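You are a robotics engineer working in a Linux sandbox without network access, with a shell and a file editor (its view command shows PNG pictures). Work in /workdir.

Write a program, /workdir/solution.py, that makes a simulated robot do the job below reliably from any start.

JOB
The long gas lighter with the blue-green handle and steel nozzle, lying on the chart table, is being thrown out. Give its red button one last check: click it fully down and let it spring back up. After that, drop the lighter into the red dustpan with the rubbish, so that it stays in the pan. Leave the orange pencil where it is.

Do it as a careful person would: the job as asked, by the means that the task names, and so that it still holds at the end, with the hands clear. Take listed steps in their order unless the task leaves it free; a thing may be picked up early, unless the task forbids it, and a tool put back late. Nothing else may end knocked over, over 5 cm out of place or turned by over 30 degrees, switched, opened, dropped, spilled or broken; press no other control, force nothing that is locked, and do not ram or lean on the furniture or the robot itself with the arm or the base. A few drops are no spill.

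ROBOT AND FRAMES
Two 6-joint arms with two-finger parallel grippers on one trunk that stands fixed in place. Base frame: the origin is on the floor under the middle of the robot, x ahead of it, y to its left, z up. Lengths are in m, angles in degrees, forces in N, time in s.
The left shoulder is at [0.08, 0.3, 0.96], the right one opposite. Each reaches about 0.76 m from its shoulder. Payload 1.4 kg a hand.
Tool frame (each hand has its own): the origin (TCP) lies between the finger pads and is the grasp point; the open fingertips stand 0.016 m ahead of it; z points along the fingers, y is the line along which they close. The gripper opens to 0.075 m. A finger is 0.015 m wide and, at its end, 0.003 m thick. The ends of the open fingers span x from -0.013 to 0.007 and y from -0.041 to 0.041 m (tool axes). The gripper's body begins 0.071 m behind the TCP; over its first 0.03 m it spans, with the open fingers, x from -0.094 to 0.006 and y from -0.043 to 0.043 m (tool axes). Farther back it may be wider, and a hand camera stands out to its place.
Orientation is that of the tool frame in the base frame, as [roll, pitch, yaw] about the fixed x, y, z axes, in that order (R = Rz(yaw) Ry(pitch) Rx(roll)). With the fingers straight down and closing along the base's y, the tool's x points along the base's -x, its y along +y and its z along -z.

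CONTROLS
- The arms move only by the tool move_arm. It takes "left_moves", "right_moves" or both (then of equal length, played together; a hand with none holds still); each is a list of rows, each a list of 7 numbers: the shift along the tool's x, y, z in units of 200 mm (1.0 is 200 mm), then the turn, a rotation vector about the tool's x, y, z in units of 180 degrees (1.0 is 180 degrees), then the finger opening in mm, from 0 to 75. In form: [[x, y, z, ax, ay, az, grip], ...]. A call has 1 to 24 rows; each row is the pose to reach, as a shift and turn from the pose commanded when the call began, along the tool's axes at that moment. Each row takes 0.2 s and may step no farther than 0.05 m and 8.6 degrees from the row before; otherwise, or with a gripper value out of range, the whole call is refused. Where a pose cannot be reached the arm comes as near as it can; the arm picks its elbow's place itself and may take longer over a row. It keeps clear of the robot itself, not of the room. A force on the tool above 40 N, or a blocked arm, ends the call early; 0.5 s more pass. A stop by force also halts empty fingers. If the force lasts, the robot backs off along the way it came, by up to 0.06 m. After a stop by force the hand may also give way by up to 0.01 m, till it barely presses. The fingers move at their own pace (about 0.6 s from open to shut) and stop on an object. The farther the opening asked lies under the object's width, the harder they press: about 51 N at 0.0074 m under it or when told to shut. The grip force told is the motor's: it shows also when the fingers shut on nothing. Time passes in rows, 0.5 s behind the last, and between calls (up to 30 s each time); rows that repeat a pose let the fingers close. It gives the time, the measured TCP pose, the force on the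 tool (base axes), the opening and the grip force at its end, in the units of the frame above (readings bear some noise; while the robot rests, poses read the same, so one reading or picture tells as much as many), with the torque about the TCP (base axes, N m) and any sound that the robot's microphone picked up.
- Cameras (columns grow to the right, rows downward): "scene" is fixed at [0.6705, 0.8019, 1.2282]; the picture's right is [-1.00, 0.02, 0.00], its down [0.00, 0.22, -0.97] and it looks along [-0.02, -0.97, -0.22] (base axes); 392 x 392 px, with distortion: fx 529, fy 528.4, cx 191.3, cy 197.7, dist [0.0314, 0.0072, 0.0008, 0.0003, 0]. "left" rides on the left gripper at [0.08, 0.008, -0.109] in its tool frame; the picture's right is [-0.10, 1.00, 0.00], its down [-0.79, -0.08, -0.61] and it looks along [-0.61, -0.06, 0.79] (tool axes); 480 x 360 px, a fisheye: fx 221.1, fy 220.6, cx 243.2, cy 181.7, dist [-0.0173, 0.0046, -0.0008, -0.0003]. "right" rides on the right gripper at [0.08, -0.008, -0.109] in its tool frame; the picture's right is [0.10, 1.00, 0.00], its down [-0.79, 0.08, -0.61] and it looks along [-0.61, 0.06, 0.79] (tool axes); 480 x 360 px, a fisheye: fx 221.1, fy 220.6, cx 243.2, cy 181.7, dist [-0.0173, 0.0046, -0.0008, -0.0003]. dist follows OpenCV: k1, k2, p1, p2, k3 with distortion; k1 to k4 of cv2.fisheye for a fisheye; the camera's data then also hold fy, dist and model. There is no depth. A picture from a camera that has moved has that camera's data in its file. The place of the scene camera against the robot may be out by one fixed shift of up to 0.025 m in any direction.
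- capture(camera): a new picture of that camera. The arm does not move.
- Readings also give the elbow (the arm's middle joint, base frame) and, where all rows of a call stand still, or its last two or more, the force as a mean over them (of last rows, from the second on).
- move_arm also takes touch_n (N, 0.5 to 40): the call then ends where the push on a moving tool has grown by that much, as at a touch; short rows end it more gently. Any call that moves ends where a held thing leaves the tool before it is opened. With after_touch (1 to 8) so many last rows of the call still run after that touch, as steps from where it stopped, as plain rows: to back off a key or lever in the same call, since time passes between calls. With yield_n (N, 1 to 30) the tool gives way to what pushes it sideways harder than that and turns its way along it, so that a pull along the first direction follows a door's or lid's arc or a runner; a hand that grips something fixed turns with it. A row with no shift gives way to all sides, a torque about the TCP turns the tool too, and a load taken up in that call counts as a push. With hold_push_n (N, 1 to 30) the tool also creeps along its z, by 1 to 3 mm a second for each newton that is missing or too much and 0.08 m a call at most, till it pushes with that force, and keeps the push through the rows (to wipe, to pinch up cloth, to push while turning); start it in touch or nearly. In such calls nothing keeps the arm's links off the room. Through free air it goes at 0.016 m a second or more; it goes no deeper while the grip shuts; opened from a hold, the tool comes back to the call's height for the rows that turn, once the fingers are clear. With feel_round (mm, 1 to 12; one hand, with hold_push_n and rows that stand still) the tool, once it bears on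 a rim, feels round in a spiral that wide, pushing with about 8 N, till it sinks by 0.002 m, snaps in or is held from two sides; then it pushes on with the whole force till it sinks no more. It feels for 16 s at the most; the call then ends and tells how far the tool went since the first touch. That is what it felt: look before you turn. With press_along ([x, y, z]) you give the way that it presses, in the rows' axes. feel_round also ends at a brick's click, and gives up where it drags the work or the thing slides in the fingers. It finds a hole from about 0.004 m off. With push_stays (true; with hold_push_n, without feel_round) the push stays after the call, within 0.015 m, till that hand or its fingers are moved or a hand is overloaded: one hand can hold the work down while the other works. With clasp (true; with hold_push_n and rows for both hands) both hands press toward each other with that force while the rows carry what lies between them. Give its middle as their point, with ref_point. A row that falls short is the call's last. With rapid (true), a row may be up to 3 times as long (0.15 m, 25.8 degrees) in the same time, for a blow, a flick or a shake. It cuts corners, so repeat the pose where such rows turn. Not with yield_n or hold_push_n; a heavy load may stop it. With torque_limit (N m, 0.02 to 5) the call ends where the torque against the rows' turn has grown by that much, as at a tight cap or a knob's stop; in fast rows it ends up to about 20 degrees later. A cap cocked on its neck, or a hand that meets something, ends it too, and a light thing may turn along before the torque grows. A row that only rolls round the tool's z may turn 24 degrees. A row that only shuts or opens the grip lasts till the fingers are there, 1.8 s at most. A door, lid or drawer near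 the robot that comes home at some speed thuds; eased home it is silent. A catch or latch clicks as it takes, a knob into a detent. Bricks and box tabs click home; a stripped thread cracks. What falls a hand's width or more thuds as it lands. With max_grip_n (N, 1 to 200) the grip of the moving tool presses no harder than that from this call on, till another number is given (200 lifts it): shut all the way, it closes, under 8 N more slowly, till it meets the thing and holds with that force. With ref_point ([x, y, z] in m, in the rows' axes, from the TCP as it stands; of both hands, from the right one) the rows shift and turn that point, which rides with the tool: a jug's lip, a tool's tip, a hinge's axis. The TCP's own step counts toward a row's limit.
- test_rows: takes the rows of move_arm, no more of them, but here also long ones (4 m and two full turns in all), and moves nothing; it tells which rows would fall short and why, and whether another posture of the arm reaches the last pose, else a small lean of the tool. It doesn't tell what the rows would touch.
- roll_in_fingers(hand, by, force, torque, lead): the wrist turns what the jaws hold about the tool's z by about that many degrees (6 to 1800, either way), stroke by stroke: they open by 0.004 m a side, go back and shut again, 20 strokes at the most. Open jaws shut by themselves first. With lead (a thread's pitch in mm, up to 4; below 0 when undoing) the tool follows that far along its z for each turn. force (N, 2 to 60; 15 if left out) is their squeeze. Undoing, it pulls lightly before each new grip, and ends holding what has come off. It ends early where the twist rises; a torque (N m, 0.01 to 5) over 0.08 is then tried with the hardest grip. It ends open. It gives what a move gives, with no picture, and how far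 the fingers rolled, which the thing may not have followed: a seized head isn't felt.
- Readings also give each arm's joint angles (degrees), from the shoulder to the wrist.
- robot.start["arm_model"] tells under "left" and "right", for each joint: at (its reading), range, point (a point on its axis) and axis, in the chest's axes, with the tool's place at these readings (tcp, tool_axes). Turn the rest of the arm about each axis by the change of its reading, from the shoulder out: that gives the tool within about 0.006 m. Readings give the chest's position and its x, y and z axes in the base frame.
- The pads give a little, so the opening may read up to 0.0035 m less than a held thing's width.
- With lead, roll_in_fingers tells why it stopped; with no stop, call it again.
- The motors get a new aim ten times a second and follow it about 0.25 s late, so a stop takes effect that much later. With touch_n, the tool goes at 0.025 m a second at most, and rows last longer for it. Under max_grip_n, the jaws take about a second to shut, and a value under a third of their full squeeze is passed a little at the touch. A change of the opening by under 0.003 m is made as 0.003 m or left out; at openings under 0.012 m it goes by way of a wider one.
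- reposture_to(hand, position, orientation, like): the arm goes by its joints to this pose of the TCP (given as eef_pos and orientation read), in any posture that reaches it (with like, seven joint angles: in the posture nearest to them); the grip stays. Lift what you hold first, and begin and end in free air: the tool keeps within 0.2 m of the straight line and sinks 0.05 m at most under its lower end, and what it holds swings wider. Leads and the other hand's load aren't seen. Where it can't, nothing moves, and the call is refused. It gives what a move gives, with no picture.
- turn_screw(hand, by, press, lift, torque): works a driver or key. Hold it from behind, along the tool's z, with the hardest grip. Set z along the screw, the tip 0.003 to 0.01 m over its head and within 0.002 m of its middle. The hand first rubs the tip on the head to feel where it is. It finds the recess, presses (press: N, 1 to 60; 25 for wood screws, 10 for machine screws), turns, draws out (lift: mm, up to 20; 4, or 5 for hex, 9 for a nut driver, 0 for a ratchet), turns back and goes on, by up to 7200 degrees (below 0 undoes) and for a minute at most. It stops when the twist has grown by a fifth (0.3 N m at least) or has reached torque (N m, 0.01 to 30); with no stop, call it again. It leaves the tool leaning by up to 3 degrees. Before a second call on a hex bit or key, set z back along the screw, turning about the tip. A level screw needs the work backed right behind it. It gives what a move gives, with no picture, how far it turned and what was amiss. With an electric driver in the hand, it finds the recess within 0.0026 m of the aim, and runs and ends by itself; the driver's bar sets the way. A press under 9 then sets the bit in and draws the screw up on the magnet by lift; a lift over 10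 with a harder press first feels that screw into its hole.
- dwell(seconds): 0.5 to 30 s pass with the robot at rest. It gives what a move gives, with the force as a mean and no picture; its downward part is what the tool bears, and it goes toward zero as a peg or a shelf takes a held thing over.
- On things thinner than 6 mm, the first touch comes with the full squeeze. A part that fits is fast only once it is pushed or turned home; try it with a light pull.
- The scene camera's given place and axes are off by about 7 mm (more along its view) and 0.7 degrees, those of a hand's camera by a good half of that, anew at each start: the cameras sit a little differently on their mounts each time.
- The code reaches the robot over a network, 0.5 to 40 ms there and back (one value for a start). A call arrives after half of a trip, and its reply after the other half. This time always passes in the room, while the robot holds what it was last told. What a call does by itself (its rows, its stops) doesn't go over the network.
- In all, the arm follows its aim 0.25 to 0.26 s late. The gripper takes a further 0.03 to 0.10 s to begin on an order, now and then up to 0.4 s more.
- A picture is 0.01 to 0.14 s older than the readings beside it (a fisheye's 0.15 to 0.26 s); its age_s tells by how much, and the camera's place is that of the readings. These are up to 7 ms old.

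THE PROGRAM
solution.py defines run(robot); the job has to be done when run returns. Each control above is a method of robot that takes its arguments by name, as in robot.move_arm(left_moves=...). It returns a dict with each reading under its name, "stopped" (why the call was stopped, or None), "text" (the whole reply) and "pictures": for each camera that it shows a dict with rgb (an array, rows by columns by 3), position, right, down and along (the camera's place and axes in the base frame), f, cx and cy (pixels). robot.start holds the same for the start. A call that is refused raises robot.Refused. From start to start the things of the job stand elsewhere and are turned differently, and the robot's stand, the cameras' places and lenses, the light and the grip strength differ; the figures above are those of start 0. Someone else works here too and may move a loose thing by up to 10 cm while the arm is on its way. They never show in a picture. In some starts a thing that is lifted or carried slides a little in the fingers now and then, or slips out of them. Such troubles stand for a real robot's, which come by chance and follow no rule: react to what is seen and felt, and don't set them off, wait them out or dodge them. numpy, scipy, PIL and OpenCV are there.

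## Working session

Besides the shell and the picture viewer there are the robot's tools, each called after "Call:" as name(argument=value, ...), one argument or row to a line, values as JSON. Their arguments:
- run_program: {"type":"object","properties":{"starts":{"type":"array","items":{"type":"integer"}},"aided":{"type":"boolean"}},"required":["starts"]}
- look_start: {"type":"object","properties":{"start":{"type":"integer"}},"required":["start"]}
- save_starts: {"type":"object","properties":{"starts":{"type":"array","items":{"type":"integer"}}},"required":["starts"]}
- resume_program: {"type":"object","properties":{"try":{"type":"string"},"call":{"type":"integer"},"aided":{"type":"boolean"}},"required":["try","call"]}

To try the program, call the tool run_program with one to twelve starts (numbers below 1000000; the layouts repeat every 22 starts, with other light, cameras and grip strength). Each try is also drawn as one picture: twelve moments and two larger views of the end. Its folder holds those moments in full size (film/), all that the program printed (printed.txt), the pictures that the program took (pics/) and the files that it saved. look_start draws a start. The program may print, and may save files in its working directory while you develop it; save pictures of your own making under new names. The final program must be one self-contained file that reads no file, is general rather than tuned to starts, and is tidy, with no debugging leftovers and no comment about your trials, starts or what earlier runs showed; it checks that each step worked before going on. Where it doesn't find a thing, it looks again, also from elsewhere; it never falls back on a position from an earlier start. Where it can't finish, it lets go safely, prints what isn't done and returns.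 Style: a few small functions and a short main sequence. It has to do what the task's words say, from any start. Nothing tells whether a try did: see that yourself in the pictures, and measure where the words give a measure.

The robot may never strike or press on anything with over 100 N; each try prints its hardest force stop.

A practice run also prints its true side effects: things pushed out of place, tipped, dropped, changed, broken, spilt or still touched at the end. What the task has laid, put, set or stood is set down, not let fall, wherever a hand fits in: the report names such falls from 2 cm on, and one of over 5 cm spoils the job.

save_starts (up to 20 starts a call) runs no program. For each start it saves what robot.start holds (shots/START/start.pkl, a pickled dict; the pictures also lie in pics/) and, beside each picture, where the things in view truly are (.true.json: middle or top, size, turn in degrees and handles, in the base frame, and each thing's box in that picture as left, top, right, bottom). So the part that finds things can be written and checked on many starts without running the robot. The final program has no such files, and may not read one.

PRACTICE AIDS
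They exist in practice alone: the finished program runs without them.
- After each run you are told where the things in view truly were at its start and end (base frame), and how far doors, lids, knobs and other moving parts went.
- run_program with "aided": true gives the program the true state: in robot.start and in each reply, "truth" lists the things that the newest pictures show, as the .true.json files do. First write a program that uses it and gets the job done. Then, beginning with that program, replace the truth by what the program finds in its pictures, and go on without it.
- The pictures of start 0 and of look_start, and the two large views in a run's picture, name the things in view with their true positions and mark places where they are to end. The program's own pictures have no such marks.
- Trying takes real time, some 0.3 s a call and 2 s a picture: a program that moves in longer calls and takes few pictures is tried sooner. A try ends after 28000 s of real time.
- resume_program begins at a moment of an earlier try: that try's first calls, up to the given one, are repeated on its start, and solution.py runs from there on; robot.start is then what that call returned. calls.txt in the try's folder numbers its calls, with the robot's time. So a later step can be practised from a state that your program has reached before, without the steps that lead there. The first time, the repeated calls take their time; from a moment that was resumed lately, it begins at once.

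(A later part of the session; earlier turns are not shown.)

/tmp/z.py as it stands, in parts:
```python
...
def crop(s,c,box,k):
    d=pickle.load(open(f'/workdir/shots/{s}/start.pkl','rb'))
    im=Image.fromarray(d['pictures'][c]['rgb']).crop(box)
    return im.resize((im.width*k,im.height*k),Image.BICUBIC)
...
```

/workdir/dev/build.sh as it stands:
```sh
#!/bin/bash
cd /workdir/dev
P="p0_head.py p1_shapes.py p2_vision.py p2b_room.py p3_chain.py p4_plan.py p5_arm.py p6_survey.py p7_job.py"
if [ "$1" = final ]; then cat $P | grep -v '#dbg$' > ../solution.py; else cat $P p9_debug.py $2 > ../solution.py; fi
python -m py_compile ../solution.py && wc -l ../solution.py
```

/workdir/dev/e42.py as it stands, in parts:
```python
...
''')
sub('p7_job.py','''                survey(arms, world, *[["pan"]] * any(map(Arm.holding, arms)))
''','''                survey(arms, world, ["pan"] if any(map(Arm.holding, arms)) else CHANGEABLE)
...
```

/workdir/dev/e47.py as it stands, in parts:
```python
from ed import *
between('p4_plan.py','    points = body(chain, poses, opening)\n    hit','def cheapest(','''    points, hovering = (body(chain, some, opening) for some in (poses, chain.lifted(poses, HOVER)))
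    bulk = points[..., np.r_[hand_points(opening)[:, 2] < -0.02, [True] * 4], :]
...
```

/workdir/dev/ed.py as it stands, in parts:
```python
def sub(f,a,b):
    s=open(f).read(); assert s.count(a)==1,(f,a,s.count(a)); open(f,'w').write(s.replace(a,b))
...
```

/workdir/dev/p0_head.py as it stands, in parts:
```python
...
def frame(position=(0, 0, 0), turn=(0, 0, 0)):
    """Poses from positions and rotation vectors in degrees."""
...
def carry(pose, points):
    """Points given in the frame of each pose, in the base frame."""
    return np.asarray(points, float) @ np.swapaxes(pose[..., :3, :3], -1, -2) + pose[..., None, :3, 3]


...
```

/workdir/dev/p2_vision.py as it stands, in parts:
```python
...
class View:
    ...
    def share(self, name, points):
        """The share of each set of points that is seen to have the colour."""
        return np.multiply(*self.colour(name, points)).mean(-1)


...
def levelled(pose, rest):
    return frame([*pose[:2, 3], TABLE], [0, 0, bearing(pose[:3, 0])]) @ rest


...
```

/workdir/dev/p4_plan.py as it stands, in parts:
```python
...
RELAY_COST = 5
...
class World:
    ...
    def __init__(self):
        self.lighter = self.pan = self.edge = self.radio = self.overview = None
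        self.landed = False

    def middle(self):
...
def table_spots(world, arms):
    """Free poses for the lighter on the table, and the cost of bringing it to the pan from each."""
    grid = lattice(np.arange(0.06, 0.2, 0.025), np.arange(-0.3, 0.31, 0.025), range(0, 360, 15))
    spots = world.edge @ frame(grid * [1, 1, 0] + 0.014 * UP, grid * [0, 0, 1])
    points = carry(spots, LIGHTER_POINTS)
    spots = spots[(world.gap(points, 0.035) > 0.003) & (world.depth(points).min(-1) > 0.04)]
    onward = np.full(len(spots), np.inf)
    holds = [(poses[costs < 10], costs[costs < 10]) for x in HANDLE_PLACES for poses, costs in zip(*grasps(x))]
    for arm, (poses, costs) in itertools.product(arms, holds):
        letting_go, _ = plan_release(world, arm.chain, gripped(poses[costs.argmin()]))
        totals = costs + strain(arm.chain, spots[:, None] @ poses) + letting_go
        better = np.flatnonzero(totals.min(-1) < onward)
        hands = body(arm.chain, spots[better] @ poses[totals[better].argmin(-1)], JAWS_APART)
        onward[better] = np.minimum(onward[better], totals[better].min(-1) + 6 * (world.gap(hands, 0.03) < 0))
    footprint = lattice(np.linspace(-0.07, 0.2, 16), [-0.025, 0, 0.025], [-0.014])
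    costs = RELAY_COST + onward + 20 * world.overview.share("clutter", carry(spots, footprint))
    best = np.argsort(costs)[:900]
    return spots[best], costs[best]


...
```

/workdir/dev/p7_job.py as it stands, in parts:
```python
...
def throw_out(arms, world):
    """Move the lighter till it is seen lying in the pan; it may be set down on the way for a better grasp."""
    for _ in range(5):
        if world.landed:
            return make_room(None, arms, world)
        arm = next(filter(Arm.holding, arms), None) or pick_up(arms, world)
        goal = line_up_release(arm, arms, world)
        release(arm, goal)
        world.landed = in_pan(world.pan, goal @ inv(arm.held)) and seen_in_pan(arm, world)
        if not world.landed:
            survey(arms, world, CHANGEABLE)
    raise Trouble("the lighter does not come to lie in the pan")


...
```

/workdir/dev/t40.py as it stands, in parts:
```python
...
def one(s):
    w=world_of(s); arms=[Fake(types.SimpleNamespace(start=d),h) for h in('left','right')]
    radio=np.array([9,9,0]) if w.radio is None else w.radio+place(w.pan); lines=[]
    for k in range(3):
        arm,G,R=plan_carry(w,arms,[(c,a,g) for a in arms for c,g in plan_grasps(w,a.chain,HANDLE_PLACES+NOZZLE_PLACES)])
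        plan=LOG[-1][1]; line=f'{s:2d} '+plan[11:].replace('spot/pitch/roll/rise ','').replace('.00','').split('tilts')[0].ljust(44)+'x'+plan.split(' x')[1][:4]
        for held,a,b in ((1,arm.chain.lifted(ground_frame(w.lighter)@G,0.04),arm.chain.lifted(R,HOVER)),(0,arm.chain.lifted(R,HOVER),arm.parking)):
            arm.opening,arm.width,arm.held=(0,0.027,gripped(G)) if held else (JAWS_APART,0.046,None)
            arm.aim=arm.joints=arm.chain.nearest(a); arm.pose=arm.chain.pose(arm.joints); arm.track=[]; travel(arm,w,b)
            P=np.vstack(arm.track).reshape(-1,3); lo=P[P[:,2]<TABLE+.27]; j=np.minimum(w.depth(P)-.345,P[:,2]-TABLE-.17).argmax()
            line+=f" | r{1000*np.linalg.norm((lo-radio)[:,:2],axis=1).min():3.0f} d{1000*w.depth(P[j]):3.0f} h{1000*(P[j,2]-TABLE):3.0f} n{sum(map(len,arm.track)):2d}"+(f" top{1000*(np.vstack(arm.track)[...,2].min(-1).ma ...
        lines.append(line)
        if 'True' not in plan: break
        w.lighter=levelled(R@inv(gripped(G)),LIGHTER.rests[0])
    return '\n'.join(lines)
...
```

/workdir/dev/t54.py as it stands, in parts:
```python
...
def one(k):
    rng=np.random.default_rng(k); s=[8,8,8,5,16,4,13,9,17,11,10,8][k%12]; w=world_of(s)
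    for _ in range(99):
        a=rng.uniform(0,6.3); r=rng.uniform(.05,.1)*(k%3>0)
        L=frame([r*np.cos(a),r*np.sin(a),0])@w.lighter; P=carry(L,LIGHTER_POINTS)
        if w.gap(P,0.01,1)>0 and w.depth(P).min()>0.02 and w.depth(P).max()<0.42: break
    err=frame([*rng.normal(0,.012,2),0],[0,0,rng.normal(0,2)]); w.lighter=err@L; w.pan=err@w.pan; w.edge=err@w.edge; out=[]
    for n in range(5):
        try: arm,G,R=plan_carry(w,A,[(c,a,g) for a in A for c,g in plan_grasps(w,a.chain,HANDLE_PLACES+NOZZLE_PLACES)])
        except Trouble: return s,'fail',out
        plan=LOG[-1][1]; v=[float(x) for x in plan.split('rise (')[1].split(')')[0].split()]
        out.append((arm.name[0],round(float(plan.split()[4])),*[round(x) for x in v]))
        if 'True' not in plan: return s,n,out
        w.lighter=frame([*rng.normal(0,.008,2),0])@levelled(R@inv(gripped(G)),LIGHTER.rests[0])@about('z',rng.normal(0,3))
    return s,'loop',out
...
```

```bash
cd /workdir/dev; cat ed.py; python - <<'E'
from ed import *
sub('p4_plan.py','''        self.landed = False
''','''        self.landed, self.relays = False, 0
''')
sub('p4_plan.py','''    costs = RELAY_COST + onward + 20 * world.overview.share("clutter", carry(spots, footprint))
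''','''    onward = np.minimum(onward, 0.1 * onward + 11)  # rather than take a poor way on, it can be set down once more
    costs = RELAY_COST + world.relays ** 2 + onward + 20 * world.overview.share("clutter", carry(spots, footprint))
''')
sub('p7_job.py','''        if not world.landed:
            survey''','''        if not world.landed:
            world.relays += 1
            survey''')
sub('t54.py',"        w.lighter=frame([*rng","        w.relays+=1; w.lighter=frame([*rng")
sub('t40.py',"        w.lighter=levelled(R","        w.relays+=1; w.lighter=levelled(R")
E
head -30 t7.py; time python t54.py
```

```text
def sub(f,a,b):
    s=open(f).read(); assert s.count(a)==1,(f,a,s.count(a)); open(f,'w').write(s.replace(a,b))
def between(f,a,b,new):
    s=open(f).read(); i=s.index(a); j=s.index(b,i); open(f,'w').write(s[:i]+new+s[j:])
exec(open('load.py').read())
import multiprocessing as mp, types
def world_of(s):
    T=truth(s); w=World(); w.lighter=true_lighter(T['long gas lighter']); w.pan=true_pan(T['dustpan'])
    dr=T['top navigation drawer']; n=-unit(np.array(dr['axis'])); w.edge=frame(np.array(dr['centre'])-n*(.631-.458),[0,0,bearing(n)])
    w.edge=w.edge@frame([0,carry(inv(w.edge),[w.middle()])[0,1],0]); w.edge[2,3]=TABLE
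    w.radio=np.array(T['portable radio']['centre'])-place(w.pan) if 'portable radio' in T else None
    w.overview=types.SimpleNamespace(share=lambda c,p:np.zeros(p.shape[:-2]))
    return w
d=start(0); A=[types.SimpleNamespace(name=h,chain=Chain(d['arm_model'][h],np.array(d['chest position']))) for h in('left','right')]
def one(s):
    w=world_of(s); t0=time.time(); line=f'{s:2d} '
    for k in range(3):
        arm,G,R=plan_carry(w,A,[(c,a,g) for a in A for c,g in plan_grasps(w,a.chain,HANDLE_PLACES+NOZZLE_PLACES)])
        line+=LOG[-1][1]+f' {time.time()-t0:.0f}s'
        if 'True' not in LOG[-1][1]: break
        L=R@inv(gripped(G)); w.lighter=levelled(L,LIGHTER.rests[0]); line+=f' -> {place(L).round(2)} {bearing(L[:3,0]):.0f}\n     '
    return line
if __name__=='__main__':
    with mp.Pool(2) as P: print('\n'.join(P.map(one,eval(sys.argv[1]),1)))
Counter({0: 21, 1: 14, 2: 13}) rises [24, 25, 25, 25, 25, 26, 27, 27, 27, 28, 28, 31] spot [3, 4, 4, 4, 8, 8, 8, 8]
(5, 0, [('l', 16, 8, -10, 40, 15)])
(5, 0, [('l', 16, 8, -10, 40, 15)])
(13, 0, [('l', 12, 2, -30, 20, 31)])
(5, 0, [('l', 16, 8, -10, 40, 15)])
(4, 0, [('l', 13, 1, -20, 80, 23)])
(10, 0, [('l', 13, 1, 0, -20, 8)])
(5, 0, [('l', 16, 8, -10, 40, 15)])
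(8, 1, [('l', 19, 17, 0, -10, 2), ('r', 13, 3, 0, 0, 13)])
real	6m54.799s
user	13m9.367s
sys	0m9.163s
```

```bash
cd /workdir/dev; mkdir -p bak5; cp p*.py bak5/; ./build.sh final; cp ../solution.py final_v3.py; awk 'length>120' ../solution.py; grep -n 'dbg\|note(' ../solution.py; python -m pyflakes ../solution.py 2>&1 | head
```

```text
1259 ../solution.py
python3.13: No module named pyflakes
```

Call:
run_program(
  starts=[330,331,332,333,334,335,336,337,338,339,340],
)

```text
start 330: the program ran to its end; ended at 75 s after 60 calls; force stops 0; side effects: none; picture: runs/027_start330/film.png
truly, at the start (base frame, m): lighter button middle [0.492, 0.131, 0.909], slid to -0.0 (shut 0.0, open 0.003); long gas lighter middle [0.497, 0.099, 0.892], turned -83.0 degrees; dustpan middle [0.743, 0.034, 0.912], turned 171.0 degrees; pilot book door latch middle [0.455, -0.158, 0.84], turned to 0.0 degrees (shut 0.0, open 90.0); chart pencil middle [0.7, 0.319, 0.884], turned -90.0 degrees; portable radio middle [0.7, -0.3, 1.015], turned -90.0 degrees; top navigation drawer middle [0.631, 0.11, 0.724], slid to 0.0 (shut 0.0, open 0.336); pilot book door middle [0.471, -0.239, 0.476], turned to 0.0 degrees (shut 0.0, open 105.0); harbour chart middle [0.65, 0.64, 0.88], its own corners [[0.489, 0.842, 0.88], [0.511, 0.422, 0.88], [0.811, 0.438, 0.881], [0.789, 0.858, 0.88]], 100% lying open; top chart drawer middle [0.628, 0.63, 0.743], slid to 0.0 (shut 0.0, open 0.336)
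truly, at the end (base frame, m): lighter button middle [0.705, 0.054, 0.913], slid to -0.0 (shut 0.0, open 0.003); long gas lighter middle [0.68, 0.033, 0.896], turned -140.0 degrees; dustpan middle [0.743, 0.034, 0.912], turned 171.0 degrees; pilot book door latch middle [0.455, -0.158, 0.84], turned to 0.0 degrees (shut 0.0, open 90.0); portable radio middle [0.7, -0.3, 1.015], turned -90.0 degrees
truly, parts that move: lighter button slides from 0 (shut) to 3 (open) mm: -0 at the start, -0 to 3 on the way, -0 at the end; pilot book door latch turns from 0 (shut) to 90 (open) degrees: 0 at the start, 0 to 0 on the way, 0 at the end; top navigation drawer slides from 0 (shut) to 336 (open) mm: 0 at the start, 0 to 0 on the way, 0 at the end; pilot book door turns from 0 (shut) to 105 (open) degrees: 0 at the start, 0 to 0 on the way, 0 at the end; top chart drawer slides from 0 (shut) to 336 (open) mm: 0 at the start, 0 to 0 on the way, 0 at the end; plotter clear button slides from 0 (shut) to 3 (open) mm: -0 at the start, -0 to -0 on the way, -0 at the end; plotter mark button slides from 0 (shut) to 3 (open) mm: -0 at the start, -0 to -0 on the way, -0 at the end; plotter power button slides from 0 (shut) to 3 (open) mm: -0 at the start, -0 to -0 on the way, -0 at the end

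start 331: the program ran to its end; ended at 75 s after 62 calls; force stops 0; side effects: none; picture: runs/027_start331/film.png
truly, at the start (base frame, m): lighter button middle [0.436, 0.175, 0.909], slid to -0.0 (shut 0.0, open 0.003); long gas lighter middle [0.436, 0.142, 0.892], turned -90.0 degrees; dustpan middle [0.691, -0.036, 0.912], turned 162.0 degrees; pilot book door latch middle [0.405, -0.158, 0.84], turned to 0.0 degrees (shut 0.0, open 90.0); chart pencil middle [0.616, 0.28, 0.884], turned -90.0 degrees; portable radio middle [0.65, -0.3, 1.015], turned -90.0 degrees; top navigation drawer middle [0.581, 0.11, 0.724], slid to 0.0 (shut 0.0, open 0.336); pilot book door middle [0.421, -0.239, 0.476], turned to 0.0 degrees (shut 0.0, open 105.0)
truly, at the end (base frame, m): lighter button middle [0.657, -0.015, 0.913], slid to -0.0 (shut 0.0, open 0.003); long gas lighter middle [0.628, -0.03, 0.896], turned -153.0 degrees; dustpan middle [0.691, -0.036, 0.912], turned 162.0 degrees; pilot book door latch middle [0.405, -0.158, 0.84], turned to 0.0 degrees (shut 0.0, open 90.0); portable radio middle [0.65, -0.3, 1.015], turned -90.0 degrees; chart pencil middle [0.616, 0.28, 0.884], turned -90.0 degrees
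truly, parts that move: lighter button slides from 0 (shut) to 3 (open) mm: -0 at the start, -0 to 3 on the way, -0 at the end; pilot book door latch turns from 0 (shut) to 90 (open) degrees: 0 at the start, 0 to 0 on the way, 0 at the end; top navigation drawer slides from 0 (shut) to 336 (open) mm: 0 at the start, 0 to 0 on the way, 0 at the end; pilot book door turns from 0 (shut) to 105 (open) degrees: 0 at the start, 0 to 0 on the way, 0 at the end; plotter mark button slides from 0 (shut) to 3 (open) mm: -0 at the start, -0 to -0 on the way, -0 at the end; plotter power button slides from 0 (shut) to 3 (open) mm: -0 at the start, -0 to -0 on the way, -0 at the end; plotter clear button slides from 0 (shut) to 3 (open) mm: -0 at the start, -0 to -0 on the way, -0 at the end; third navigation drawer slides from 0 (shut) to 336 (open) mm: 0 at the start, 0 to 0 on the way, 0 at the end

start 332: the program ran to its end; ended at 114 s after 80 calls; force stops 0; side effects: none; picture: runs/027_start332/film.png
truly, at the start (base frame, m): lighter button middle [0.465, 0.147, 0.909], slid to -0.0 (shut 0.0, open 0.003); long gas lighter middle [0.46, 0.179, 0.892], turned 99.0 degrees; dustpan middle [0.71, -0.128, 0.912], turned 88.0 degrees; pilot book door latch middle [0.405, -0.208, 0.84], turned to 0.0 degrees (shut 0.0, open 90.0); portable radio middle [0.65, -0.35, 1.015], turned -90.0 degrees; top navigation drawer middle [0.581, 0.06, 0.724], slid to 0.0 (shut 0.0, open 0.336); chart pencil middle [0.71, 0.23, 0.884], turned -90.0 degrees; harbour chart middle [0.6, 0.59, 0.88], its own corners [[0.439, 0.792, 0.88], [0.461, 0.372, 0.88], [0.761, 0.388, 0.881], [0.739, 0.808, 0.88]], 100% lying open; top chart drawer middle [0.578, 0.58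, 0.743], slid to 0.0 (shut 0.0, open 0.336); pilot book door middle [0.421, -0.289, 0.476], turned to 0.0 degrees (shut 0.0, open 105.0)
truly, at the end (base frame, m): lighter button middle [0.701, -0.05, 0.914], slid to -0.0 (shut 0.0, open 0.003); long gas lighter middle [0.726, -0.07, 0.896], turned -40.0 degrees; dustpan middle [0.729, -0.129, 0.912], turned 92.0 degrees; pilot book door latch middle [0.405, -0.208, 0.84], turned to 0.0 degrees (shut 0.0, open 90.0); portable radio middle [0.65, -0.35, 1.015], turned -90.0 degrees; harbour chart middle [0.6, 0.59, 0.88], its own corners [[0.439, 0.792, 0.88], [0.461, 0.372, 0.88], [0.761, 0.388, 0.881], [0.739, 0.808, 0.88]], 100% lying open
truly, parts that move: lighter button slides from 0 (shut) to 3 (open) mm: -0 at the start, -0 to 3 on the way, -0 at the end; pilot book door latch turns from 0 (shut) to 90 (open) degrees: 0 at the start, 0 to 0 on the way, 0 at the end; top navigation drawer slides from 0 (shut) to 336 (open) mm: 0 at the start, 0 to 0 on the way, 0 at the end; top chart drawer slides from 0 (shut) to 336 (open) mm: 0 at the start, 0 to 0 on the way, 0 at the end; pilot book door turns from 0 (shut) to 105 (open) degrees: 0 at the start, 0 to 0 on the way, 0 at the end; plotter mark button slides from 0 (shut) to 3 (open) mm: -0 at the start, -0 to -0 on the way, -0 at the end; plotter power button slides from 0 (shut) to 3 (open) mm: -0 at the start, -0 to -0 on the way, -0 at the end; plotter clear button slides from 0 (shut) to 3 (open) mm: -0 at the start, -0 to -0 on the way, -0 at the end

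start 333: the program ran to its end; ended at 113 s after 85 calls; force stops 0; side effects: none; picture: runs/027_start333/film.png
truly, at the start (base frame, m): lighter button middle [0.598, -0.224, 0.909], slid to -0.0 (shut 0.0, open 0.003); long gas lighter middle [0.611, -0.253, 0.892], turned -66.0 degrees; dustpan middle [0.566, -0.569, 0.912], turned -135.0 degrees; pilot book door latch middle [0.21, -0.434, 0.84], turned to 0.0 degrees (shut 0.0, open 90.0); top navigation drawer middle [0.524, -0.368, 0.724], slid to 0.0 (shut 0.0, open 0.336); third navigation drawer middle [0.524, -0.368, 0.543], slid to 0.0 (shut 0.0, open 0.336)
truly, at the end (base frame, m): long gas lighter middle [0.523, -0.638, 0.896], turned -86.0 degrees; dustpan middle [0.566, -0.569, 0.912], turned -135.0 degrees; pilot book door latch middle [0.21, -0.434, 0.84], turned to 0.0 degrees (shut 0.0, open 90.0); portable radio middle [0.283, -0.707, 1.015], turned -135.0 degrees; echo sounder switch middle [0.46, -0.721, 1.199], turned to -24.0 degrees (shut -24.0, open 24.0); plotter clear button middle [0.66, -0.532, 1.15], slid to -0.0 (shut 0.0, open 0.003); anchor watch knob middle [0.58, -0.606, 1.28], turned to 0.0 degrees (shut 0.0, open 150.0); plotter mark button middle [0.713, -0.479, 1.15], slid to -0.0 (shut 0.0, open 0.003); shoal depth knob middle [0.384, -0.802, 1.195], turned to 0.0 degrees (shut 0.0, open 150.0)
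truly, parts that move: lighter button slides from 0 (shut) to 3 (open) mm: -0 at the start, -0 to 3 on the way, -0 at the end; pilot book door latch turns from 0 (shut) to 90 (open) degrees: 0 at the start, 0 to 0 on the way, 0 at the end; top navigation drawer slides from 0 (shut) to 336 (open) mm: 0 at the start, 0 to 0 on the way, 0 at the end; third navigation drawer slides from 0 (shut) to 336 (open) mm: 0 at the start, 0 to 0 on the way, 0 at the end; plotter clear button slides from 0 (shut) to 3 (open) mm: -0 at the start, -0 to -0 on the way, -0 at the end; plotter mark button slides from 0 (shut) to 3 (open) mm: -0 at the start, -0 to -0 on the way, -0 at the end; anchor watch knob turns from 0 (shut) to 150 (open) degrees: 0 at the start, 0 to 0 on the way, 0 at the end; echo sounder switch turns from -24 (shut) to 24 (open) degrees: -24 at the start, -24 to -24 on the way, -24 at the end

start 334: the program ran to its end; ended at 139 s after 101 calls; force stops 0; side effects: none; picture: runs/027_start334/film.png
truly, at the start (base frame, m): lighter button middle [0.57, 0.207, 0.909], slid to -0.0 (shut 0.0, open 0.003); long gas lighter middle [0.564, 0.239, 0.892], turned 101.0 degrees; dustpan middle [0.657, -0.092, 0.912], turned -90.0 degrees; pilot book door latch middle [0.455, -0.208, 0.84], turned to 0.0 degrees (shut 0.0, open 90.0); portable radio middle [0.7, -0.35, 1.015], turned -90.0 degrees; chart pencil middle [0.7, 0.19, 0.884], turned -90.0 degrees; top navigation drawer middle [0.631, 0.06, 0.724], slid to 0.0 (shut 0.0, open 0.336); harbour chart middle [0.65, 0.59, 0.88], its own corners [[0.489, 0.792, 0.88], [0.511, 0.372, 0.88], [0.811, 0.388, 0.881], [0.789, 0.808, 0.88]], 100% lying open; top chart drawer middle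 [0.628, 0.58, 0.743], slid to 0.0 (shut 0.0, open 0.336); pilot book door middle [0.471, -0.289, 0.476], turned to 0.0 degrees (shut 0.0, open 105.0)
truly, at the end (base frame, m): lighter button middle [0.647, -0.155, 0.913], slid to -0.0 (shut 0.0, open 0.003); long gas lighter middle [0.672, -0.177, 0.896], turned -41.0 degrees; dustpan middle [0.656, -0.093, 0.912], turned -90.0 degrees; pilot book door latch middle [0.455, -0.208, 0.84], turned to 0.0 degrees (shut 0.0, open 90.0); portable radio middle [0.7, -0.35, 1.015], turned -90.0 degrees
truly, parts that move: lighter button slides from 0 (shut) to 3 (open) mm: -0 at the start, -0 to 3 on the way, -0 at the end; pilot book door latch turns from 0 (shut) to 90 (open) degrees: 0 at the start, 0 to 0 on the way, 0 at the end; top navigation drawer slides from 0 (shut) to 336 (open) mm: 0 at the start, 0 to 0 on the way, 0 at the end; top chart drawer slides from 0 (shut) to 336 (open) mm: 0 at the start, 0 to 0 on the way, 0 at the end; pilot book door turns from 0 (shut) to 105 (open) degrees: 0 at the start, 0 to 0 on the way, 0 at the end; plotter power button slides from 0 (shut) to 3 (open) mm: -0 at the start, -0 to -0 on the way, -0 at the end; plotter mark button slides from 0 (shut) to 3 (open) mm: -0 at the start, -0 to -0 on the way, -0 at the end; plotter clear button slides from 0 (shut) to 3 (open) mm: -0 at the start, -0 to -0 on the way, -0 at the end

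start 335: the program ran to its end; ended at 172 s after 91 calls; force stops 0; side effects: none; picture: runs/027_start335/film.png
truly, at the start (base frame, m): long gas lighter middle [0.343, 0.589, 0.892], turned -123.0 degrees; dustpan middle [0.576, 0.488, 0.912], turned 62.0 degrees; top navigation drawer middle [0.404, 0.488, 0.724], slid to 0.0 (shut 0.0, open 0.336); harbour chart middle [0.042, 0.877, 0.88], its own corners [[-0.214, 0.906, 0.88], [0.098, 0.625, 0.88], [0.299, 0.848, 0.881], [-0.013, 1.129, 0.88]], 100% lying open; chart pencil middle [0.446, 0.771, 0.884], turned -45.0 degrees; plotter power button middle [0.462, 0.73, 1.15], slid to -0.0 (shut 0.0, open 0.003); plotter mark button middle [0.515, 0.677, 1.15], slid to -0.0 (shut 0.0, open 0.003)
truly, at the end (base frame, m): lighter button middle [0.584, 0.543, 0.913], slid to -0.0 (shut 0.0, open 0.003); long gas lighter middle [0.6, 0.515, 0.896], turned -62.0 degrees; dustpan middle [0.576, 0.488, 0.912], turned 62.0 degrees; plotter clear button middle [0.568, 0.624, 1.15], slid to -0.0 (shut 0.0, open 0.003); plotter mark button middle [0.515, 0.677, 1.15], slid to -0.0 (shut 0.0, open 0.003); plotter power button middle [0.462, 0.73, 1.15], slid to -0.0 (shut 0.0, open 0.003); anchor watch knob middle [0.641, 0.545, 1.28], turned to 0.0 degrees (shut 0.0, open 150.0)
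truly, parts that move: top navigation drawer slides from 0 (shut) to 336 (open) mm: 0 at the start, 0 to 0 on the way, 0 at the end; plotter power button slides from 0 (shut) to 3 (open) mm: -0 at the start, -0 to -0 on the way, -0 at the end; plotter mark button slides from 0 (shut) to 3 (open) mm: -0 at the start, -0 to -0 on the way, -0 at the end; plotter clear button slides from 0 (shut) to 3 (open) mm: -0 at the start, -0 to -0 on the way, -0 at the end; pilot book door latch turns from 0 (shut) to 90 (open) degrees: 0 at the start, 0 to 0 on the way, 0 at the end; anchor watch knob turns from 0 (shut) to 150 (open) degrees: 0 at the start, 0 to 0 on the way, 0 at the end; lighter button slides from 0 (shut) to 3 (open) mm: -0 at the start, -0 to 3 on the way, -0 at the end; echo sounder switch turns from -24 (shut) to 24 (open) degrees: -24 at the start, -24 to -24 on the way, -24 at the end

start 336: the program ran to its end; ended at 177 s after 134 calls; force stops 0; side effects: none; picture: runs/027_start336/film.png
truly, at the start (base frame, m): lighter button middle [0.446, 0.097, 0.909], slid to -0.0 (shut 0.0, open 0.003); long gas lighter middle [0.444, 0.065, 0.892], turned -93.0 degrees; dustpan middle [0.705, -0.064, 0.912], turned -94.0 degrees; pilot book door latch middle [0.405, -0.208, 0.84], turned to 0.0 degrees (shut 0.0, open 90.0); portable radio middle [0.65, -0.35, 1.015], turned -90.0 degrees; top navigation drawer middle [0.581, 0.06, 0.724], slid to 0.0 (shut 0.0, open 0.336); chart pencil middle [0.706, 0.23, 0.884], turned -90.0 degrees; harbour chart middle [0.6, 0.59, 0.88], its own corners [[0.439, 0.792, 0.88], [0.461, 0.372, 0.88], [0.761, 0.388, 0.881], [0.739, 0.808, 0.88]], 100% lying open; top chart drawer middle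 [0.578, 0.58, 0.743], slid to 0.0 (shut 0.0, open 0.336); pilot book door middle [0.421, -0.289, 0.476], turned to 0.0 degrees (shut 0.0, open 105.0)
truly, at the end (base frame, m): lighter button middle [0.69, -0.132, 0.913], slid to -0.0 (shut 0.0, open 0.003); long gas lighter middle [0.713, -0.156, 0.896], turned -47.0 degrees; dustpan middle [0.705, -0.064, 0.912], turned -94.0 degrees; pilot book door latch middle [0.405, -0.208, 0.84], turned to 0.0 degrees (shut 0.0, open 90.0); portable radio middle [0.65, -0.35, 1.015], turned -90.0 degrees; harbour chart middle [0.6, 0.59, 0.88], its own corners [[0.439, 0.792, 0.88], [0.461, 0.372, 0.88], [0.761, 0.388, 0.881], [0.739, 0.808, 0.88]], 100% lying open
truly, parts that move: lighter button slides from 0 (shut) to 3 (open) mm: -0 at the start, -0 to 3 on the way, -0 at the end; pilot book door latch turns from 0 (shut) to 90 (open) degrees: 0 at the start, 0 to 0 on the way, 0 at the end; top navigation drawer slides from 0 (shut) to 336 (open) mm: 0 at the start, 0 to 0 on the way, 0 at the end; top chart drawer slides from 0 (shut) to 336 (open) mm: 0 at the start, 0 to 0 on the way, 0 at the end; pilot book door turns from 0 (shut) to 105 (open) degrees: 0 at the start, 0 to 0 on the way, 0 at the end; plotter mark button slides from 0 (shut) to 3 (open) mm: -0 at the start, -0 to -0 on the way, -0 at the end; plotter power button slides from 0 (shut) to 3 (open) mm: -0 at the start, -0 to -0 on the way, -0 at the end; plotter clear button slides from 0 (shut) to 3 (open) mm: -0 at the start, -0 to -0 on the way, -0 at the end

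start 337: the program ran to its end; ended at 112 s after 81 calls; force stops 0; side effects: none; picture: runs/027_start337/film.png
truly, at the start (base frame, m): lighter button middle [0.405, -0.006, 0.909], slid to -0.0 (shut 0.0, open 0.003); long gas lighter middle [0.397, -0.037, 0.892], turned -105.0 degrees; dustpan middle [0.649, -0.102, 0.912], turned -90.0 degrees; pilot book door latch middle [0.355, -0.258, 0.84], turned to 0.0 degrees (shut 0.0, open 90.0); portable radio middle [0.6, -0.4, 1.015], turned -90.0 degrees; harbour chart middle [0.55, 0.54, 0.88], its own corners [[0.389, 0.742, 0.88], [0.411, 0.322, 0.88], [0.711, 0.338, 0.881], [0.689, 0.758, 0.88]], 100% lying open; top chart drawer middle [0.528, 0.53, 0.743], slid to 0.0 (shut 0.0, open 0.336); top navigation drawer middle [0.531, 0.01, 0.724], slid to 0.0 (shut 0.0, open 0.336); chart pencil middle [0.692, 0.18, 0.884], turned -90.0 degrees; pilot book door middle [0.371, -0.339, 0.476], turned to 0.0 degrees (shut 0.0, open 105.0); fourth chart drawer middle [0.528, 0.53, 0.597], slid to -0.0 (shut 0.0, open 0.336)
truly, at the end (base frame, m): lighter button middle [0.655, -0.158, 0.913], slid to -0.0 (shut 0.0, open 0.003); long gas lighter middle [0.633, -0.182, 0.896], turned -133.0 degrees; dustpan middle [0.649, -0.102, 0.912], turned -90.0 degrees; pilot book door latch middle [0.355, -0.258, 0.84], turned to 0.0 degrees (shut 0.0, open 90.0); portable radio middle [0.6, -0.4, 1.015], turned -90.0 degrees; harbour chart middle [0.55, 0.54, 0.88], its own corners [[0.389, 0.742, 0.88], [0.411, 0.322, 0.88], [0.711, 0.338, 0.881], [0.689, 0.758, 0.88]], 100% lying open; shoal depth knob middle [0.739, -0.395, 1.195], turned to 0.0 degrees (shut 0.0, open 150.0)
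truly, parts that move: lighter button slides from 0 (shut) to 3 (open) mm: -0 at the start, -0 to 3 on the way, -0 at the end; pilot book door latch turns from 0 (shut) to 90 (open) degrees: 0 at the start, 0 to 0 on the way, 0 at the end; top chart drawer slides from 0 (shut) to 336 (open) mm: 0 at the start, 0 to 0 on the way, 0 at the end; top navigation drawer slides from 0 (shut) to 336 (open) mm: 0 at the start, 0 to 0 on the way, 0 at the end; pilot book door turns from 0 (shut) to 105 (open) degrees: 0 at the start, 0 to 0 on the way, 0 at the end; fourth chart drawer slides from 0 (shut) to 336 (open) mm: -0 at the start, -0 to -0 on the way, -0 at the end; plotter mark button slides from 0 (shut) to 3 (open) mm: -0 at the start, -0 to -0 on the way, -0 at the end; plotter power button slides from 0 (shut) to 3 (open) mm: -0 at the start, -0 to -0 on the way, -0 at the end

start 338: the program ran to its end; ended at 371 s after 218 calls; force stops 0; side effects: none; picture: runs/027_start338/film.png
truly, at the start (base frame, m): lighter button middle [0.576, 0.272, 0.909], slid to -0.0 (shut 0.0, open 0.003); long gas lighter middle [0.544, 0.278, 0.892], turned 169.0 degrees; dustpan middle [0.676, -0.059, 0.912], turned -31.0 degrees; pilot book door latch middle [0.455, -0.208, 0.84], turned to 0.0 degrees (shut 0.0, open 90.0); portable radio middle [0.7, -0.35, 1.015], turned -90.0 degrees; top navigation drawer middle [0.631, 0.06, 0.724], slid to 0.0 (shut 0.0, open 0.336); harbour chart middle [0.65, 0.59, 0.88], its own corners [[0.489, 0.792, 0.88], [0.511, 0.372, 0.88], [0.811, 0.388, 0.881], [0.789, 0.808, 0.88]], 100% lying open; top chart drawer middle [0.628, 0.58, 0.743], slid to 0.0 (shut 0.0, open 0.336); chart pencil middle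 [0.799, 0.23, 0.884], turned -90.0 degrees; pilot book door middle [0.471, -0.289, 0.476], turned to 0.0 degrees (shut 0.0, open 105.0)
truly, at the end (base frame, m): lighter button middle [0.754, -0.052, 0.913], slid to -0.0 (shut 0.0, open 0.003); long gas lighter middle [0.765, -0.083, 0.896], turned -71.0 degrees; dustpan middle [0.676, -0.059, 0.912], turned -31.0 degrees; pilot book door latch middle [0.455, -0.208, 0.84], turned to 0.0 degrees (shut 0.0, open 90.0); portable radio middle [0.7, -0.35, 1.015], turned -90.0 degrees
truly, parts that move: lighter button slides from 0 (shut) to 3 (open) mm: -0 at the start, -0 to 3 on the way, -0 at the end; pilot book door latch turns from 0 (shut) to 90 (open) degrees: 0 at the start, 0 to 0 on the way, 0 at the end; top navigation drawer slides from 0 (shut) to 336 (open) mm: 0 at the start, 0 to 0 on the way, 0 at the end; top chart drawer slides from 0 (shut) to 336 (open) mm: 0 at the start, 0 to 0 on the way, 0 at the end; pilot book door turns from 0 (shut) to 105 (open) degrees: 0 at the start, 0 to 0 on the way, 0 at the end; plotter power button slides from 0 (shut) to 3 (open) mm: -0 at the start, -0 to -0 on the way, -0 at the end; plotter mark button slides from 0 (shut) to 3 (open) mm: -0 at the start, -0 to -0 on the way, -0 at the end; plotter clear button slides from 0 (shut) to 3 (open) mm: -0 at the start, -0 to -0 on the way, -0 at the end

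start 339: the program ran to its end; ended at 83 s after 59 calls; force stops 0; side effects: none; picture: runs/027_start339/film.png
truly, at the start (base frame, m): lighter button middle [0.504, 0.138, 0.909], slid to -0.0 (shut 0.0, open 0.003); long gas lighter middle [0.499, 0.17, 0.892], turned 99.0 degrees; dustpan middle [0.699, -0.187, 0.912], turned -173.0 degrees; pilot book door latch middle [0.405, -0.258, 0.84], turned to 0.0 degrees (shut 0.0, open 90.0); portable radio middle [0.65, -0.4, 1.015], turned -90.0 degrees; harbour chart middle [0.6, 0.54, 0.88], its own corners [[0.439, 0.742, 0.88], [0.461, 0.322, 0.88], [0.761, 0.338, 0.881], [0.739, 0.758, 0.88]], 100% lying open; top chart drawer middle [0.578, 0.53, 0.743], slid to 0.0 (shut 0.0, open 0.336); chart pencil middle [0.65, 0.115, 0.884], turned -90.0 degrees; pilot book door middle [0.421, -0.339, 0.476], turned to 0.0 degrees (shut 0.0, open 105.0); top navigation drawer middle [0.581, 0.01, 0.724], slid to 0.0 (shut 0.0, open 0.336)
truly, at the end (base frame, m): lighter button middle [0.62, -0.166, 0.914], slid to -0.0 (shut 0.0, open 0.003); long gas lighter middle [0.641, -0.19, 0.896], turned -49.0 degrees; dustpan middle [0.699, -0.187, 0.912], turned -173.0 degrees; pilot book door latch middle [0.405, -0.258, 0.84], turned to 0.0 degrees (shut 0.0, open 90.0); portable radio middle [0.65, -0.4, 1.015], turned -90.0 degrees; harbour chart middle [0.6, 0.54, 0.88], its own corners [[0.439, 0.742, 0.88], [0.461, 0.322, 0.88], [0.761, 0.338, 0.881], [0.739, 0.758, 0.88]], 100% lying open
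truly, parts that move: lighter button slides from 0 (shut) to 3 (open) mm: -0 at the start, -0 to 3 on the way, -0 at the end; pilot book door latch turns from 0 (shut) to 90 (open) degrees: 0 at the start, 0 to 0 on the way, 0 at the end; top chart drawer slides from 0 (shut) to 336 (open) mm: 0 at the start, 0 to 0 on the way, 0 at the end; pilot book door turns from 0 (shut) to 105 (open) degrees: 0 at the start, 0 to 0 on the way, 0 at the end; top navigation drawer slides from 0 (shut) to 336 (open) mm: 0 at the start, 0 to 0 on the way, 0 at the end; plotter power button slides from 0 (shut) to 3 (open) mm: -0 at the start, -0 to -0 on the way, -0 at the end; plotter mark button slides from 0 (shut) to 3 (open) mm: -0 at the start, -0 to -0 on the way, -0 at the end; plotter clear button slides from 0 (shut) to 3 (open) mm: -0 at the start, -0 to -0 on the way, -0 at the end

start 340: the program ran to its end; ended at 101 s after 75 calls; force stops 0; side effects: none; picture: runs/027_start340/film.png
truly, at the start (base frame, m): lighter button middle [0.602, 0.284, 0.909], slid to -0.0 (shut 0.0, open 0.003); long gas lighter middle [0.575, 0.267, 0.892], turned -148.0 degrees; dustpan middle [0.644, -0.04, 0.912], turned 90.0 degrees; pilot book door latch middle [0.405, -0.158, 0.84], turned to 0.0 degrees (shut 0.0, open 90.0); portable radio middle [0.65, -0.3, 1.015], turned -90.0 degrees; top navigation drawer middle [0.581, 0.11, 0.724], slid to 0.0 (shut 0.0, open 0.336); pilot book door middle [0.421, -0.239, 0.476], turned to 0.0 degrees (shut 0.0, open 105.0); harbour chart middle [0.6, 0.64, 0.88], its own corners [[0.439, 0.842, 0.88], [0.461, 0.422, 0.88], [0.761, 0.438, 0.881], [0.739, 0.858, 0.88]], 100% lying open; top chart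 drawer middle [0.578, 0.63, 0.743], slid to 0.0 (shut 0.0, open 0.336)
truly, at the end (base frame, m): lighter button middle [0.623, 0.006, 0.913], slid to -0.0 (shut 0.0, open 0.003); long gas lighter middle [0.644, 0.03, 0.896], turned 48.0 degrees; dustpan middle [0.644, -0.04, 0.912], turned 90.0 degrees; pilot book door latch middle [0.405, -0.158, 0.84], turned to 0.0 degrees (shut 0.0, open 90.0); portable radio middle [0.65, -0.3, 1.015], turned -90.0 degrees
truly, parts that move: lighter button slides from 0 (shut) to 3 (open) mm: -0 at the start, -0 to 3 on the way, -0 at the end; pilot book door latch turns from 0 (shut) to 90 (open) degrees: 0 at the start, 0 to 0 on the way, 0 at the end; top navigation drawer slides from 0 (shut) to 336 (open) mm: 0 at the start, 0 to 0 on the way, 0 at the end; pilot book door turns from 0 (shut) to 105 (open) degrees: 0 at the start, 0 to 0 on the way, 0 at the end; top chart drawer slides from 0 (shut) to 336 (open) mm: 0 at the start, 0 to 0 on the way, 0 at the end; plotter power button slides from 0 (shut) to 3 (open) mm: -0 at the start, -0 to -0 on the way, -0 at the end; plotter mark button slides from 0 (shut) to 3 (open) mm: -0 at the start, -0 to -0 on the way, -0 at the end; plotter clear button slides from 0 (shut) to 3 (open) mm: -0 at the start, -0 to -0 on the way, -0 at the end
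```

```bash
cd /workdir; for d in runs/027_*; do echo $d $(cat $d/printed.txt | head -3); done; ls runs/027_start332 runs/027_start332/film; grep -n "^PAN_\|^NOZZLE\|^HANDLE" solution.py; grep -n "def true_pan" -A8 dev/load.py; grep -n "def true_lighter" -A8 dev/load.py
```

```text
runs/027_start330
runs/027_start331
runs/027_start332
runs/027_start333
runs/027_start334
runs/027_start335
runs/027_start336
runs/027_start337
runs/027_start338
runs/027_start339
runs/027_start340
runs/027_start332:
calls.txt
film
film.png
pics
printed.txt
solution.py

runs/027_start332/film:
00_0s.png
01_13s.png
02_19s.png
03_30s.png
04_38s.png
05_63s.png
06_68s.png
07_79s.png
08_87s.png
09_99s.png
10_105s.png
11_114s.png
88:HANDLE = np.array([0.060, 0.014, 0.012])
90:NOZZLE_END, NOZZLE_WIDTH = 0.195, 0.01
92:PAN_BACK, PAN_KNEE, PAN_STEP, PAN_LIP, PAN_GRIP = -0.086, -0.037, 0.087, 0.130, -0.213
93:PAN_SIDE, PAN_HEIGHT, PAN_TOP, STEP_HEIGHT = 0.1225, 0.047, 0.064, 0.009
111:NOZZLE = np.vstack([disc(NOZZLE_WIDTH / 2, 8)[:, ::-1] + [x, 0, 0] for x in (HANDLE[0], NOZZLE_END)])
545:HANDLE_PLACES, NOZZLE_PLACES = (-0.03, 0.005, 0.035), (0.1, 0.145)
8:def true_pan(t):
9-    return frame([*t['centre'][:2],TABLE],[0,0,t['yaw']])@frame([0.0415,0,0])
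10-def draw(view,items,k=2,box=None):
11-    im=view.rgb.astype(np.uint8).copy(); im[view.clear<.5]=im[view.clear<.5]//2+np.array([0,0,50],np.uint8)
12-    im=cv2.resize(im,None,fx=k,fy=k,interpolation=cv2.INTER_CUBIC)
13-    for thing,pose in items:
14-        for part in thing.parts:
15-            pts,edge,n,found,seen=edges_near(view,pose,part,2.5)
16-            for u,f in zip(view.pixels(carry(pose,pts)),found):
6:def true_lighter(t):
7-    return frame(t['centre'],[0,0,t['yaw']])@frame([-0.0675,0,0])
8-def true_pan(t):
9-    return frame([*t['centre'][:2],TABLE],[0,0,t['yaw']])@frame([0.0415,0,0])
10-def draw(view,items,k=2,box=None):
11-    im=view.rgb.astype(np.uint8).copy(); im[view.clear<.5]=im[view.clear<.5]//2+np.array([0,0,50],np.uint8)
12-    im=cv2.resize(im,None,fx=k,fy=k,interpolation=cv2.INTER_CUBIC)
13-    for thing,pose in items:
14-        for part in thing.parts:
```

View /workdir/runs/027_start332/film.png

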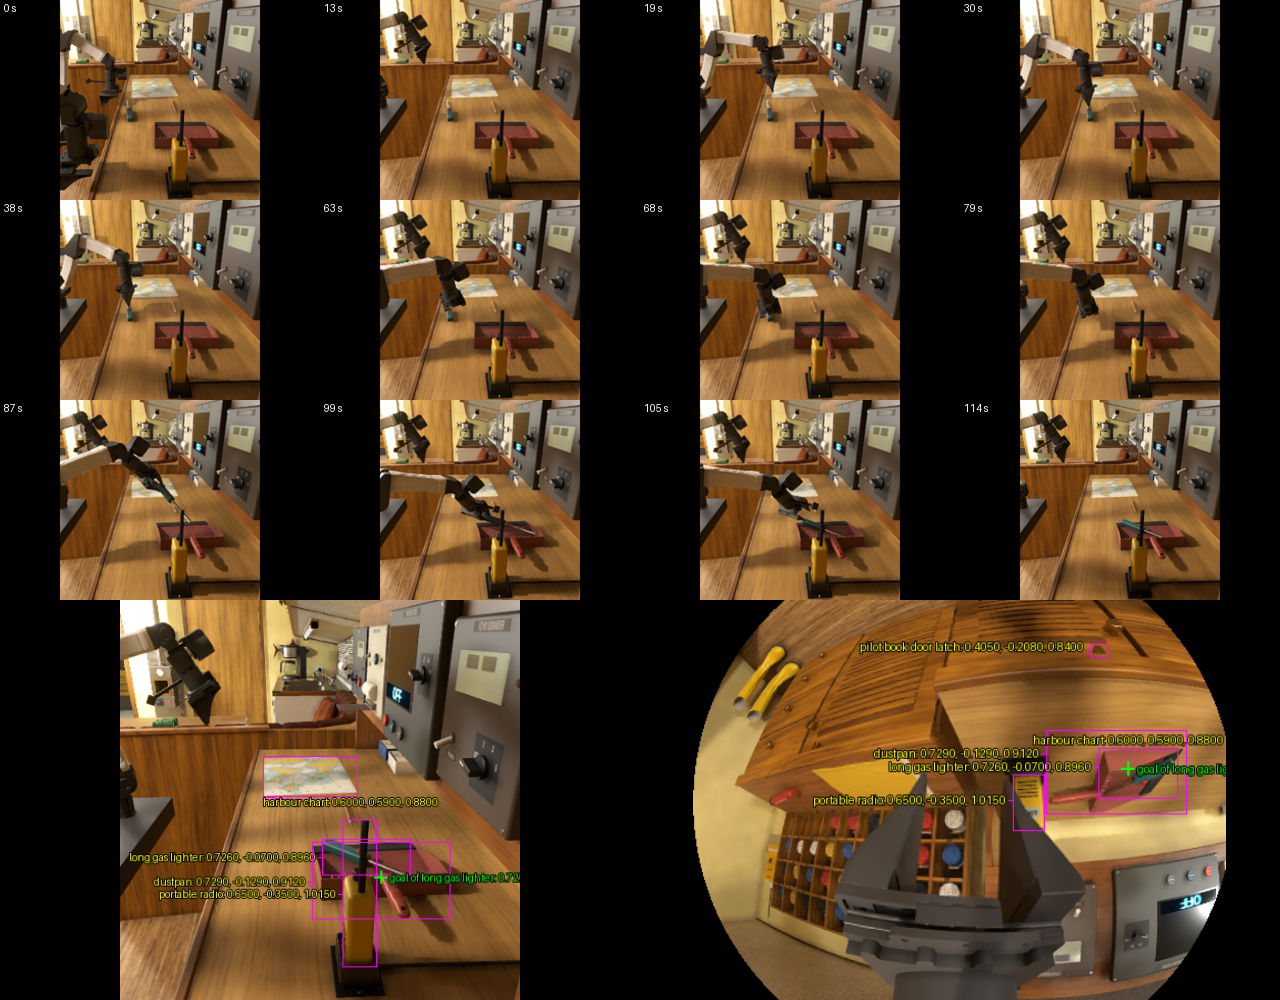

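```bash
cd /workdir; ls runs/027_start332/pics | grep png | tr '\n' ' '; echo; tail -32 runs/027_start332/calls.txt | cut -c1-170; cat dev/t52.py; python - <<'E'
from PIL import Image
fs=['07_79s','08_87s','09_99s','10_105s','11_114s']
ims=[Image.open(f'/workdir/runs/027_start332/film/{f}.png') for f in fs]
print(ims[0].size)
w,h=ims[0].size
out=Image.new('RGB',(1500,800))
for i,im in enumerate(ims[1:]):
    c=im.crop((int(w*.1),int(h*.35),int(w*.9),int(h*.85))).resize((750,400),Image.LANCZOS); out.paste(c,((i%2)*750,(i//2)*400))
out.save('/tmp/a.png')
E
```

```text
000_left.png 000_right.png 000_scene.png 004_left.png 010_right.png 017_left.png 020_left.png 026_left.png 029_left.png 045_right.png 051_right.png 056_right.png 061_right.png 069_right.png 076_right.png 081_right.png 093_right.png 
49 73.0 s move_arm
50 74.1 s dwell
51 74.1 s capture
52 74.9 s move_arm
53 75.7 s move_arm
54 76.5 s move_arm
55 77.6 s move_arm
56 78.7 s move_arm
57 79.7 s dwell
58 79.7 s capture
59 81.8 s move_arm
60 87.2 s move_arm
61 88.6 s move_arm
62 89.8 s move_arm
63 90.8 s dwell
64 90.8 s capture
65 93.0 s move_arm
66 94.0 s move_arm
67 95.0 s dwell
68 95.0 s capture
69 97.6 s move_arm
70 99.1 s move_arm
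71 100.0 s move_arm
72 100.8 s move_arm
73 101.9 s move_arm
74 103.0 s move_arm
75 104.8 s move_arm
76 106.3 s move_arm
77 107.3 s dwell
78 107.3 s capture
79 111.4 s move_arm
80 113.7 s move_arm
exec(open('load.py').read())
d=f'/workdir/runs/{sys.argv[1]}/'
caps=[l.split()[1] for l in open(d+'calls.txt') if 'capture' in l]
fs=[f for f in sorted(glob.glob(d+'pics/*.png')) if not os.path.basename(f).startswith('000')]
ims=[]
for t,f in list(zip(caps,fs))[int(sys.argv[2]):int(sys.argv[3])]:
    im=Image.open(f).convert('RGB').crop((60,0,420,270)).resize((200,150)); ImageDraw.Draw(im).text((3,3),t+' '+os.path.basename(f)[:5],fill=(255,255,0)); ims.append(im)
grid(ims,7,'/tmp/a.png'); print(len(fs))
(640, 400)
```

View /tmp/a.png

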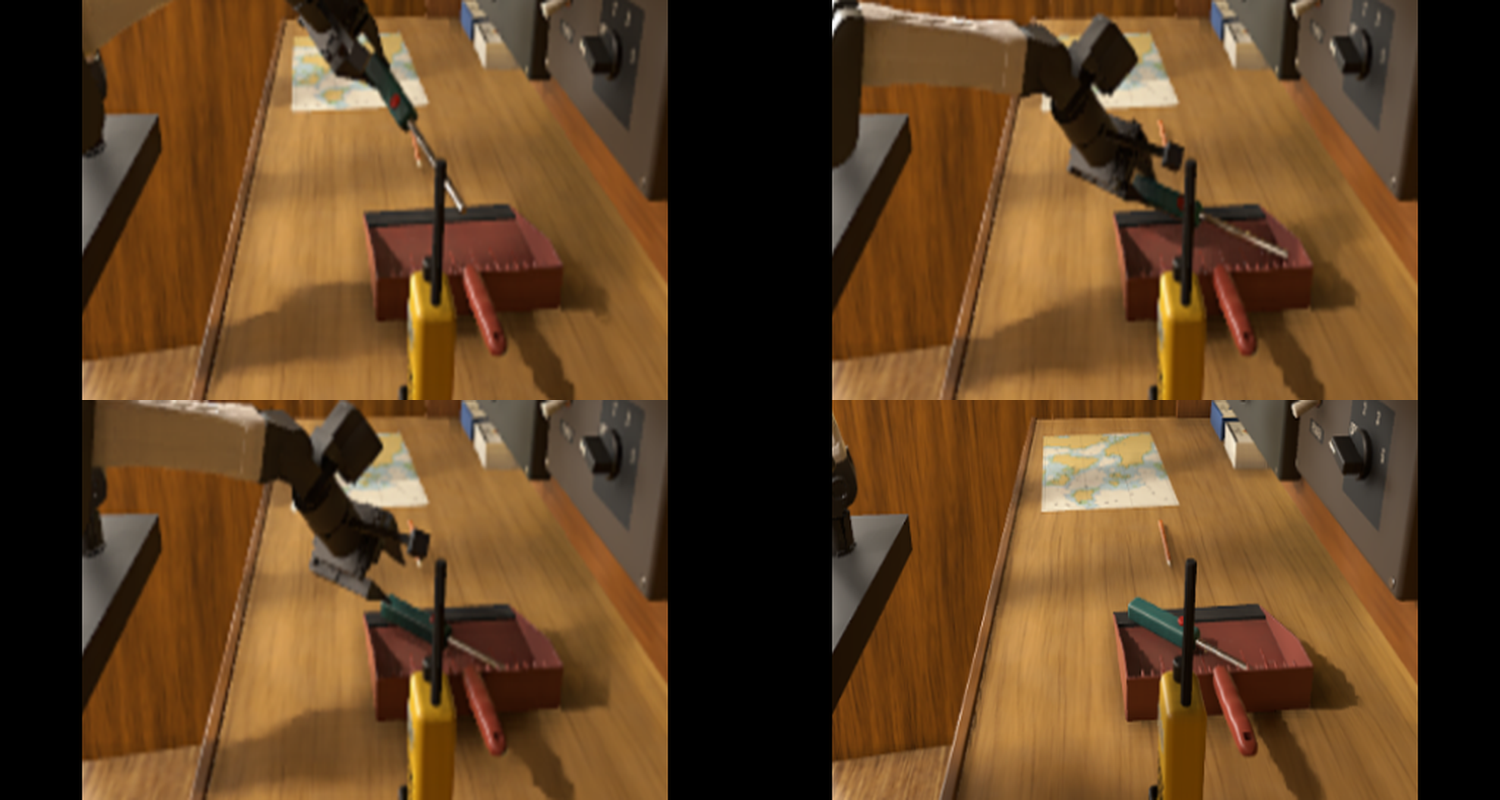

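```bash
cd /workdir; python - <<'E'
from PIL import Image,ImageDraw
import glob
fs=sorted(glob.glob('/workdir/runs/027_start332/film/*.png'))
out=Image.new('RGB',(1440,900))
for i,f in enumerate(fs):
    c=Image.open(f).convert('RGB').crop((280,210,460,360)).resize((360,300),Image.LANCZOS); d=ImageDraw.Draw(c); d.text((3,3),f[-11:],fill='yellow')
    for x in (60,320): d.line((x,0,x,300),fill='cyan')
    out.paste(c,((i%4)*360,(i//4)*300))
out.save('/tmp/a.png')
E
```

```text
(no output)
```

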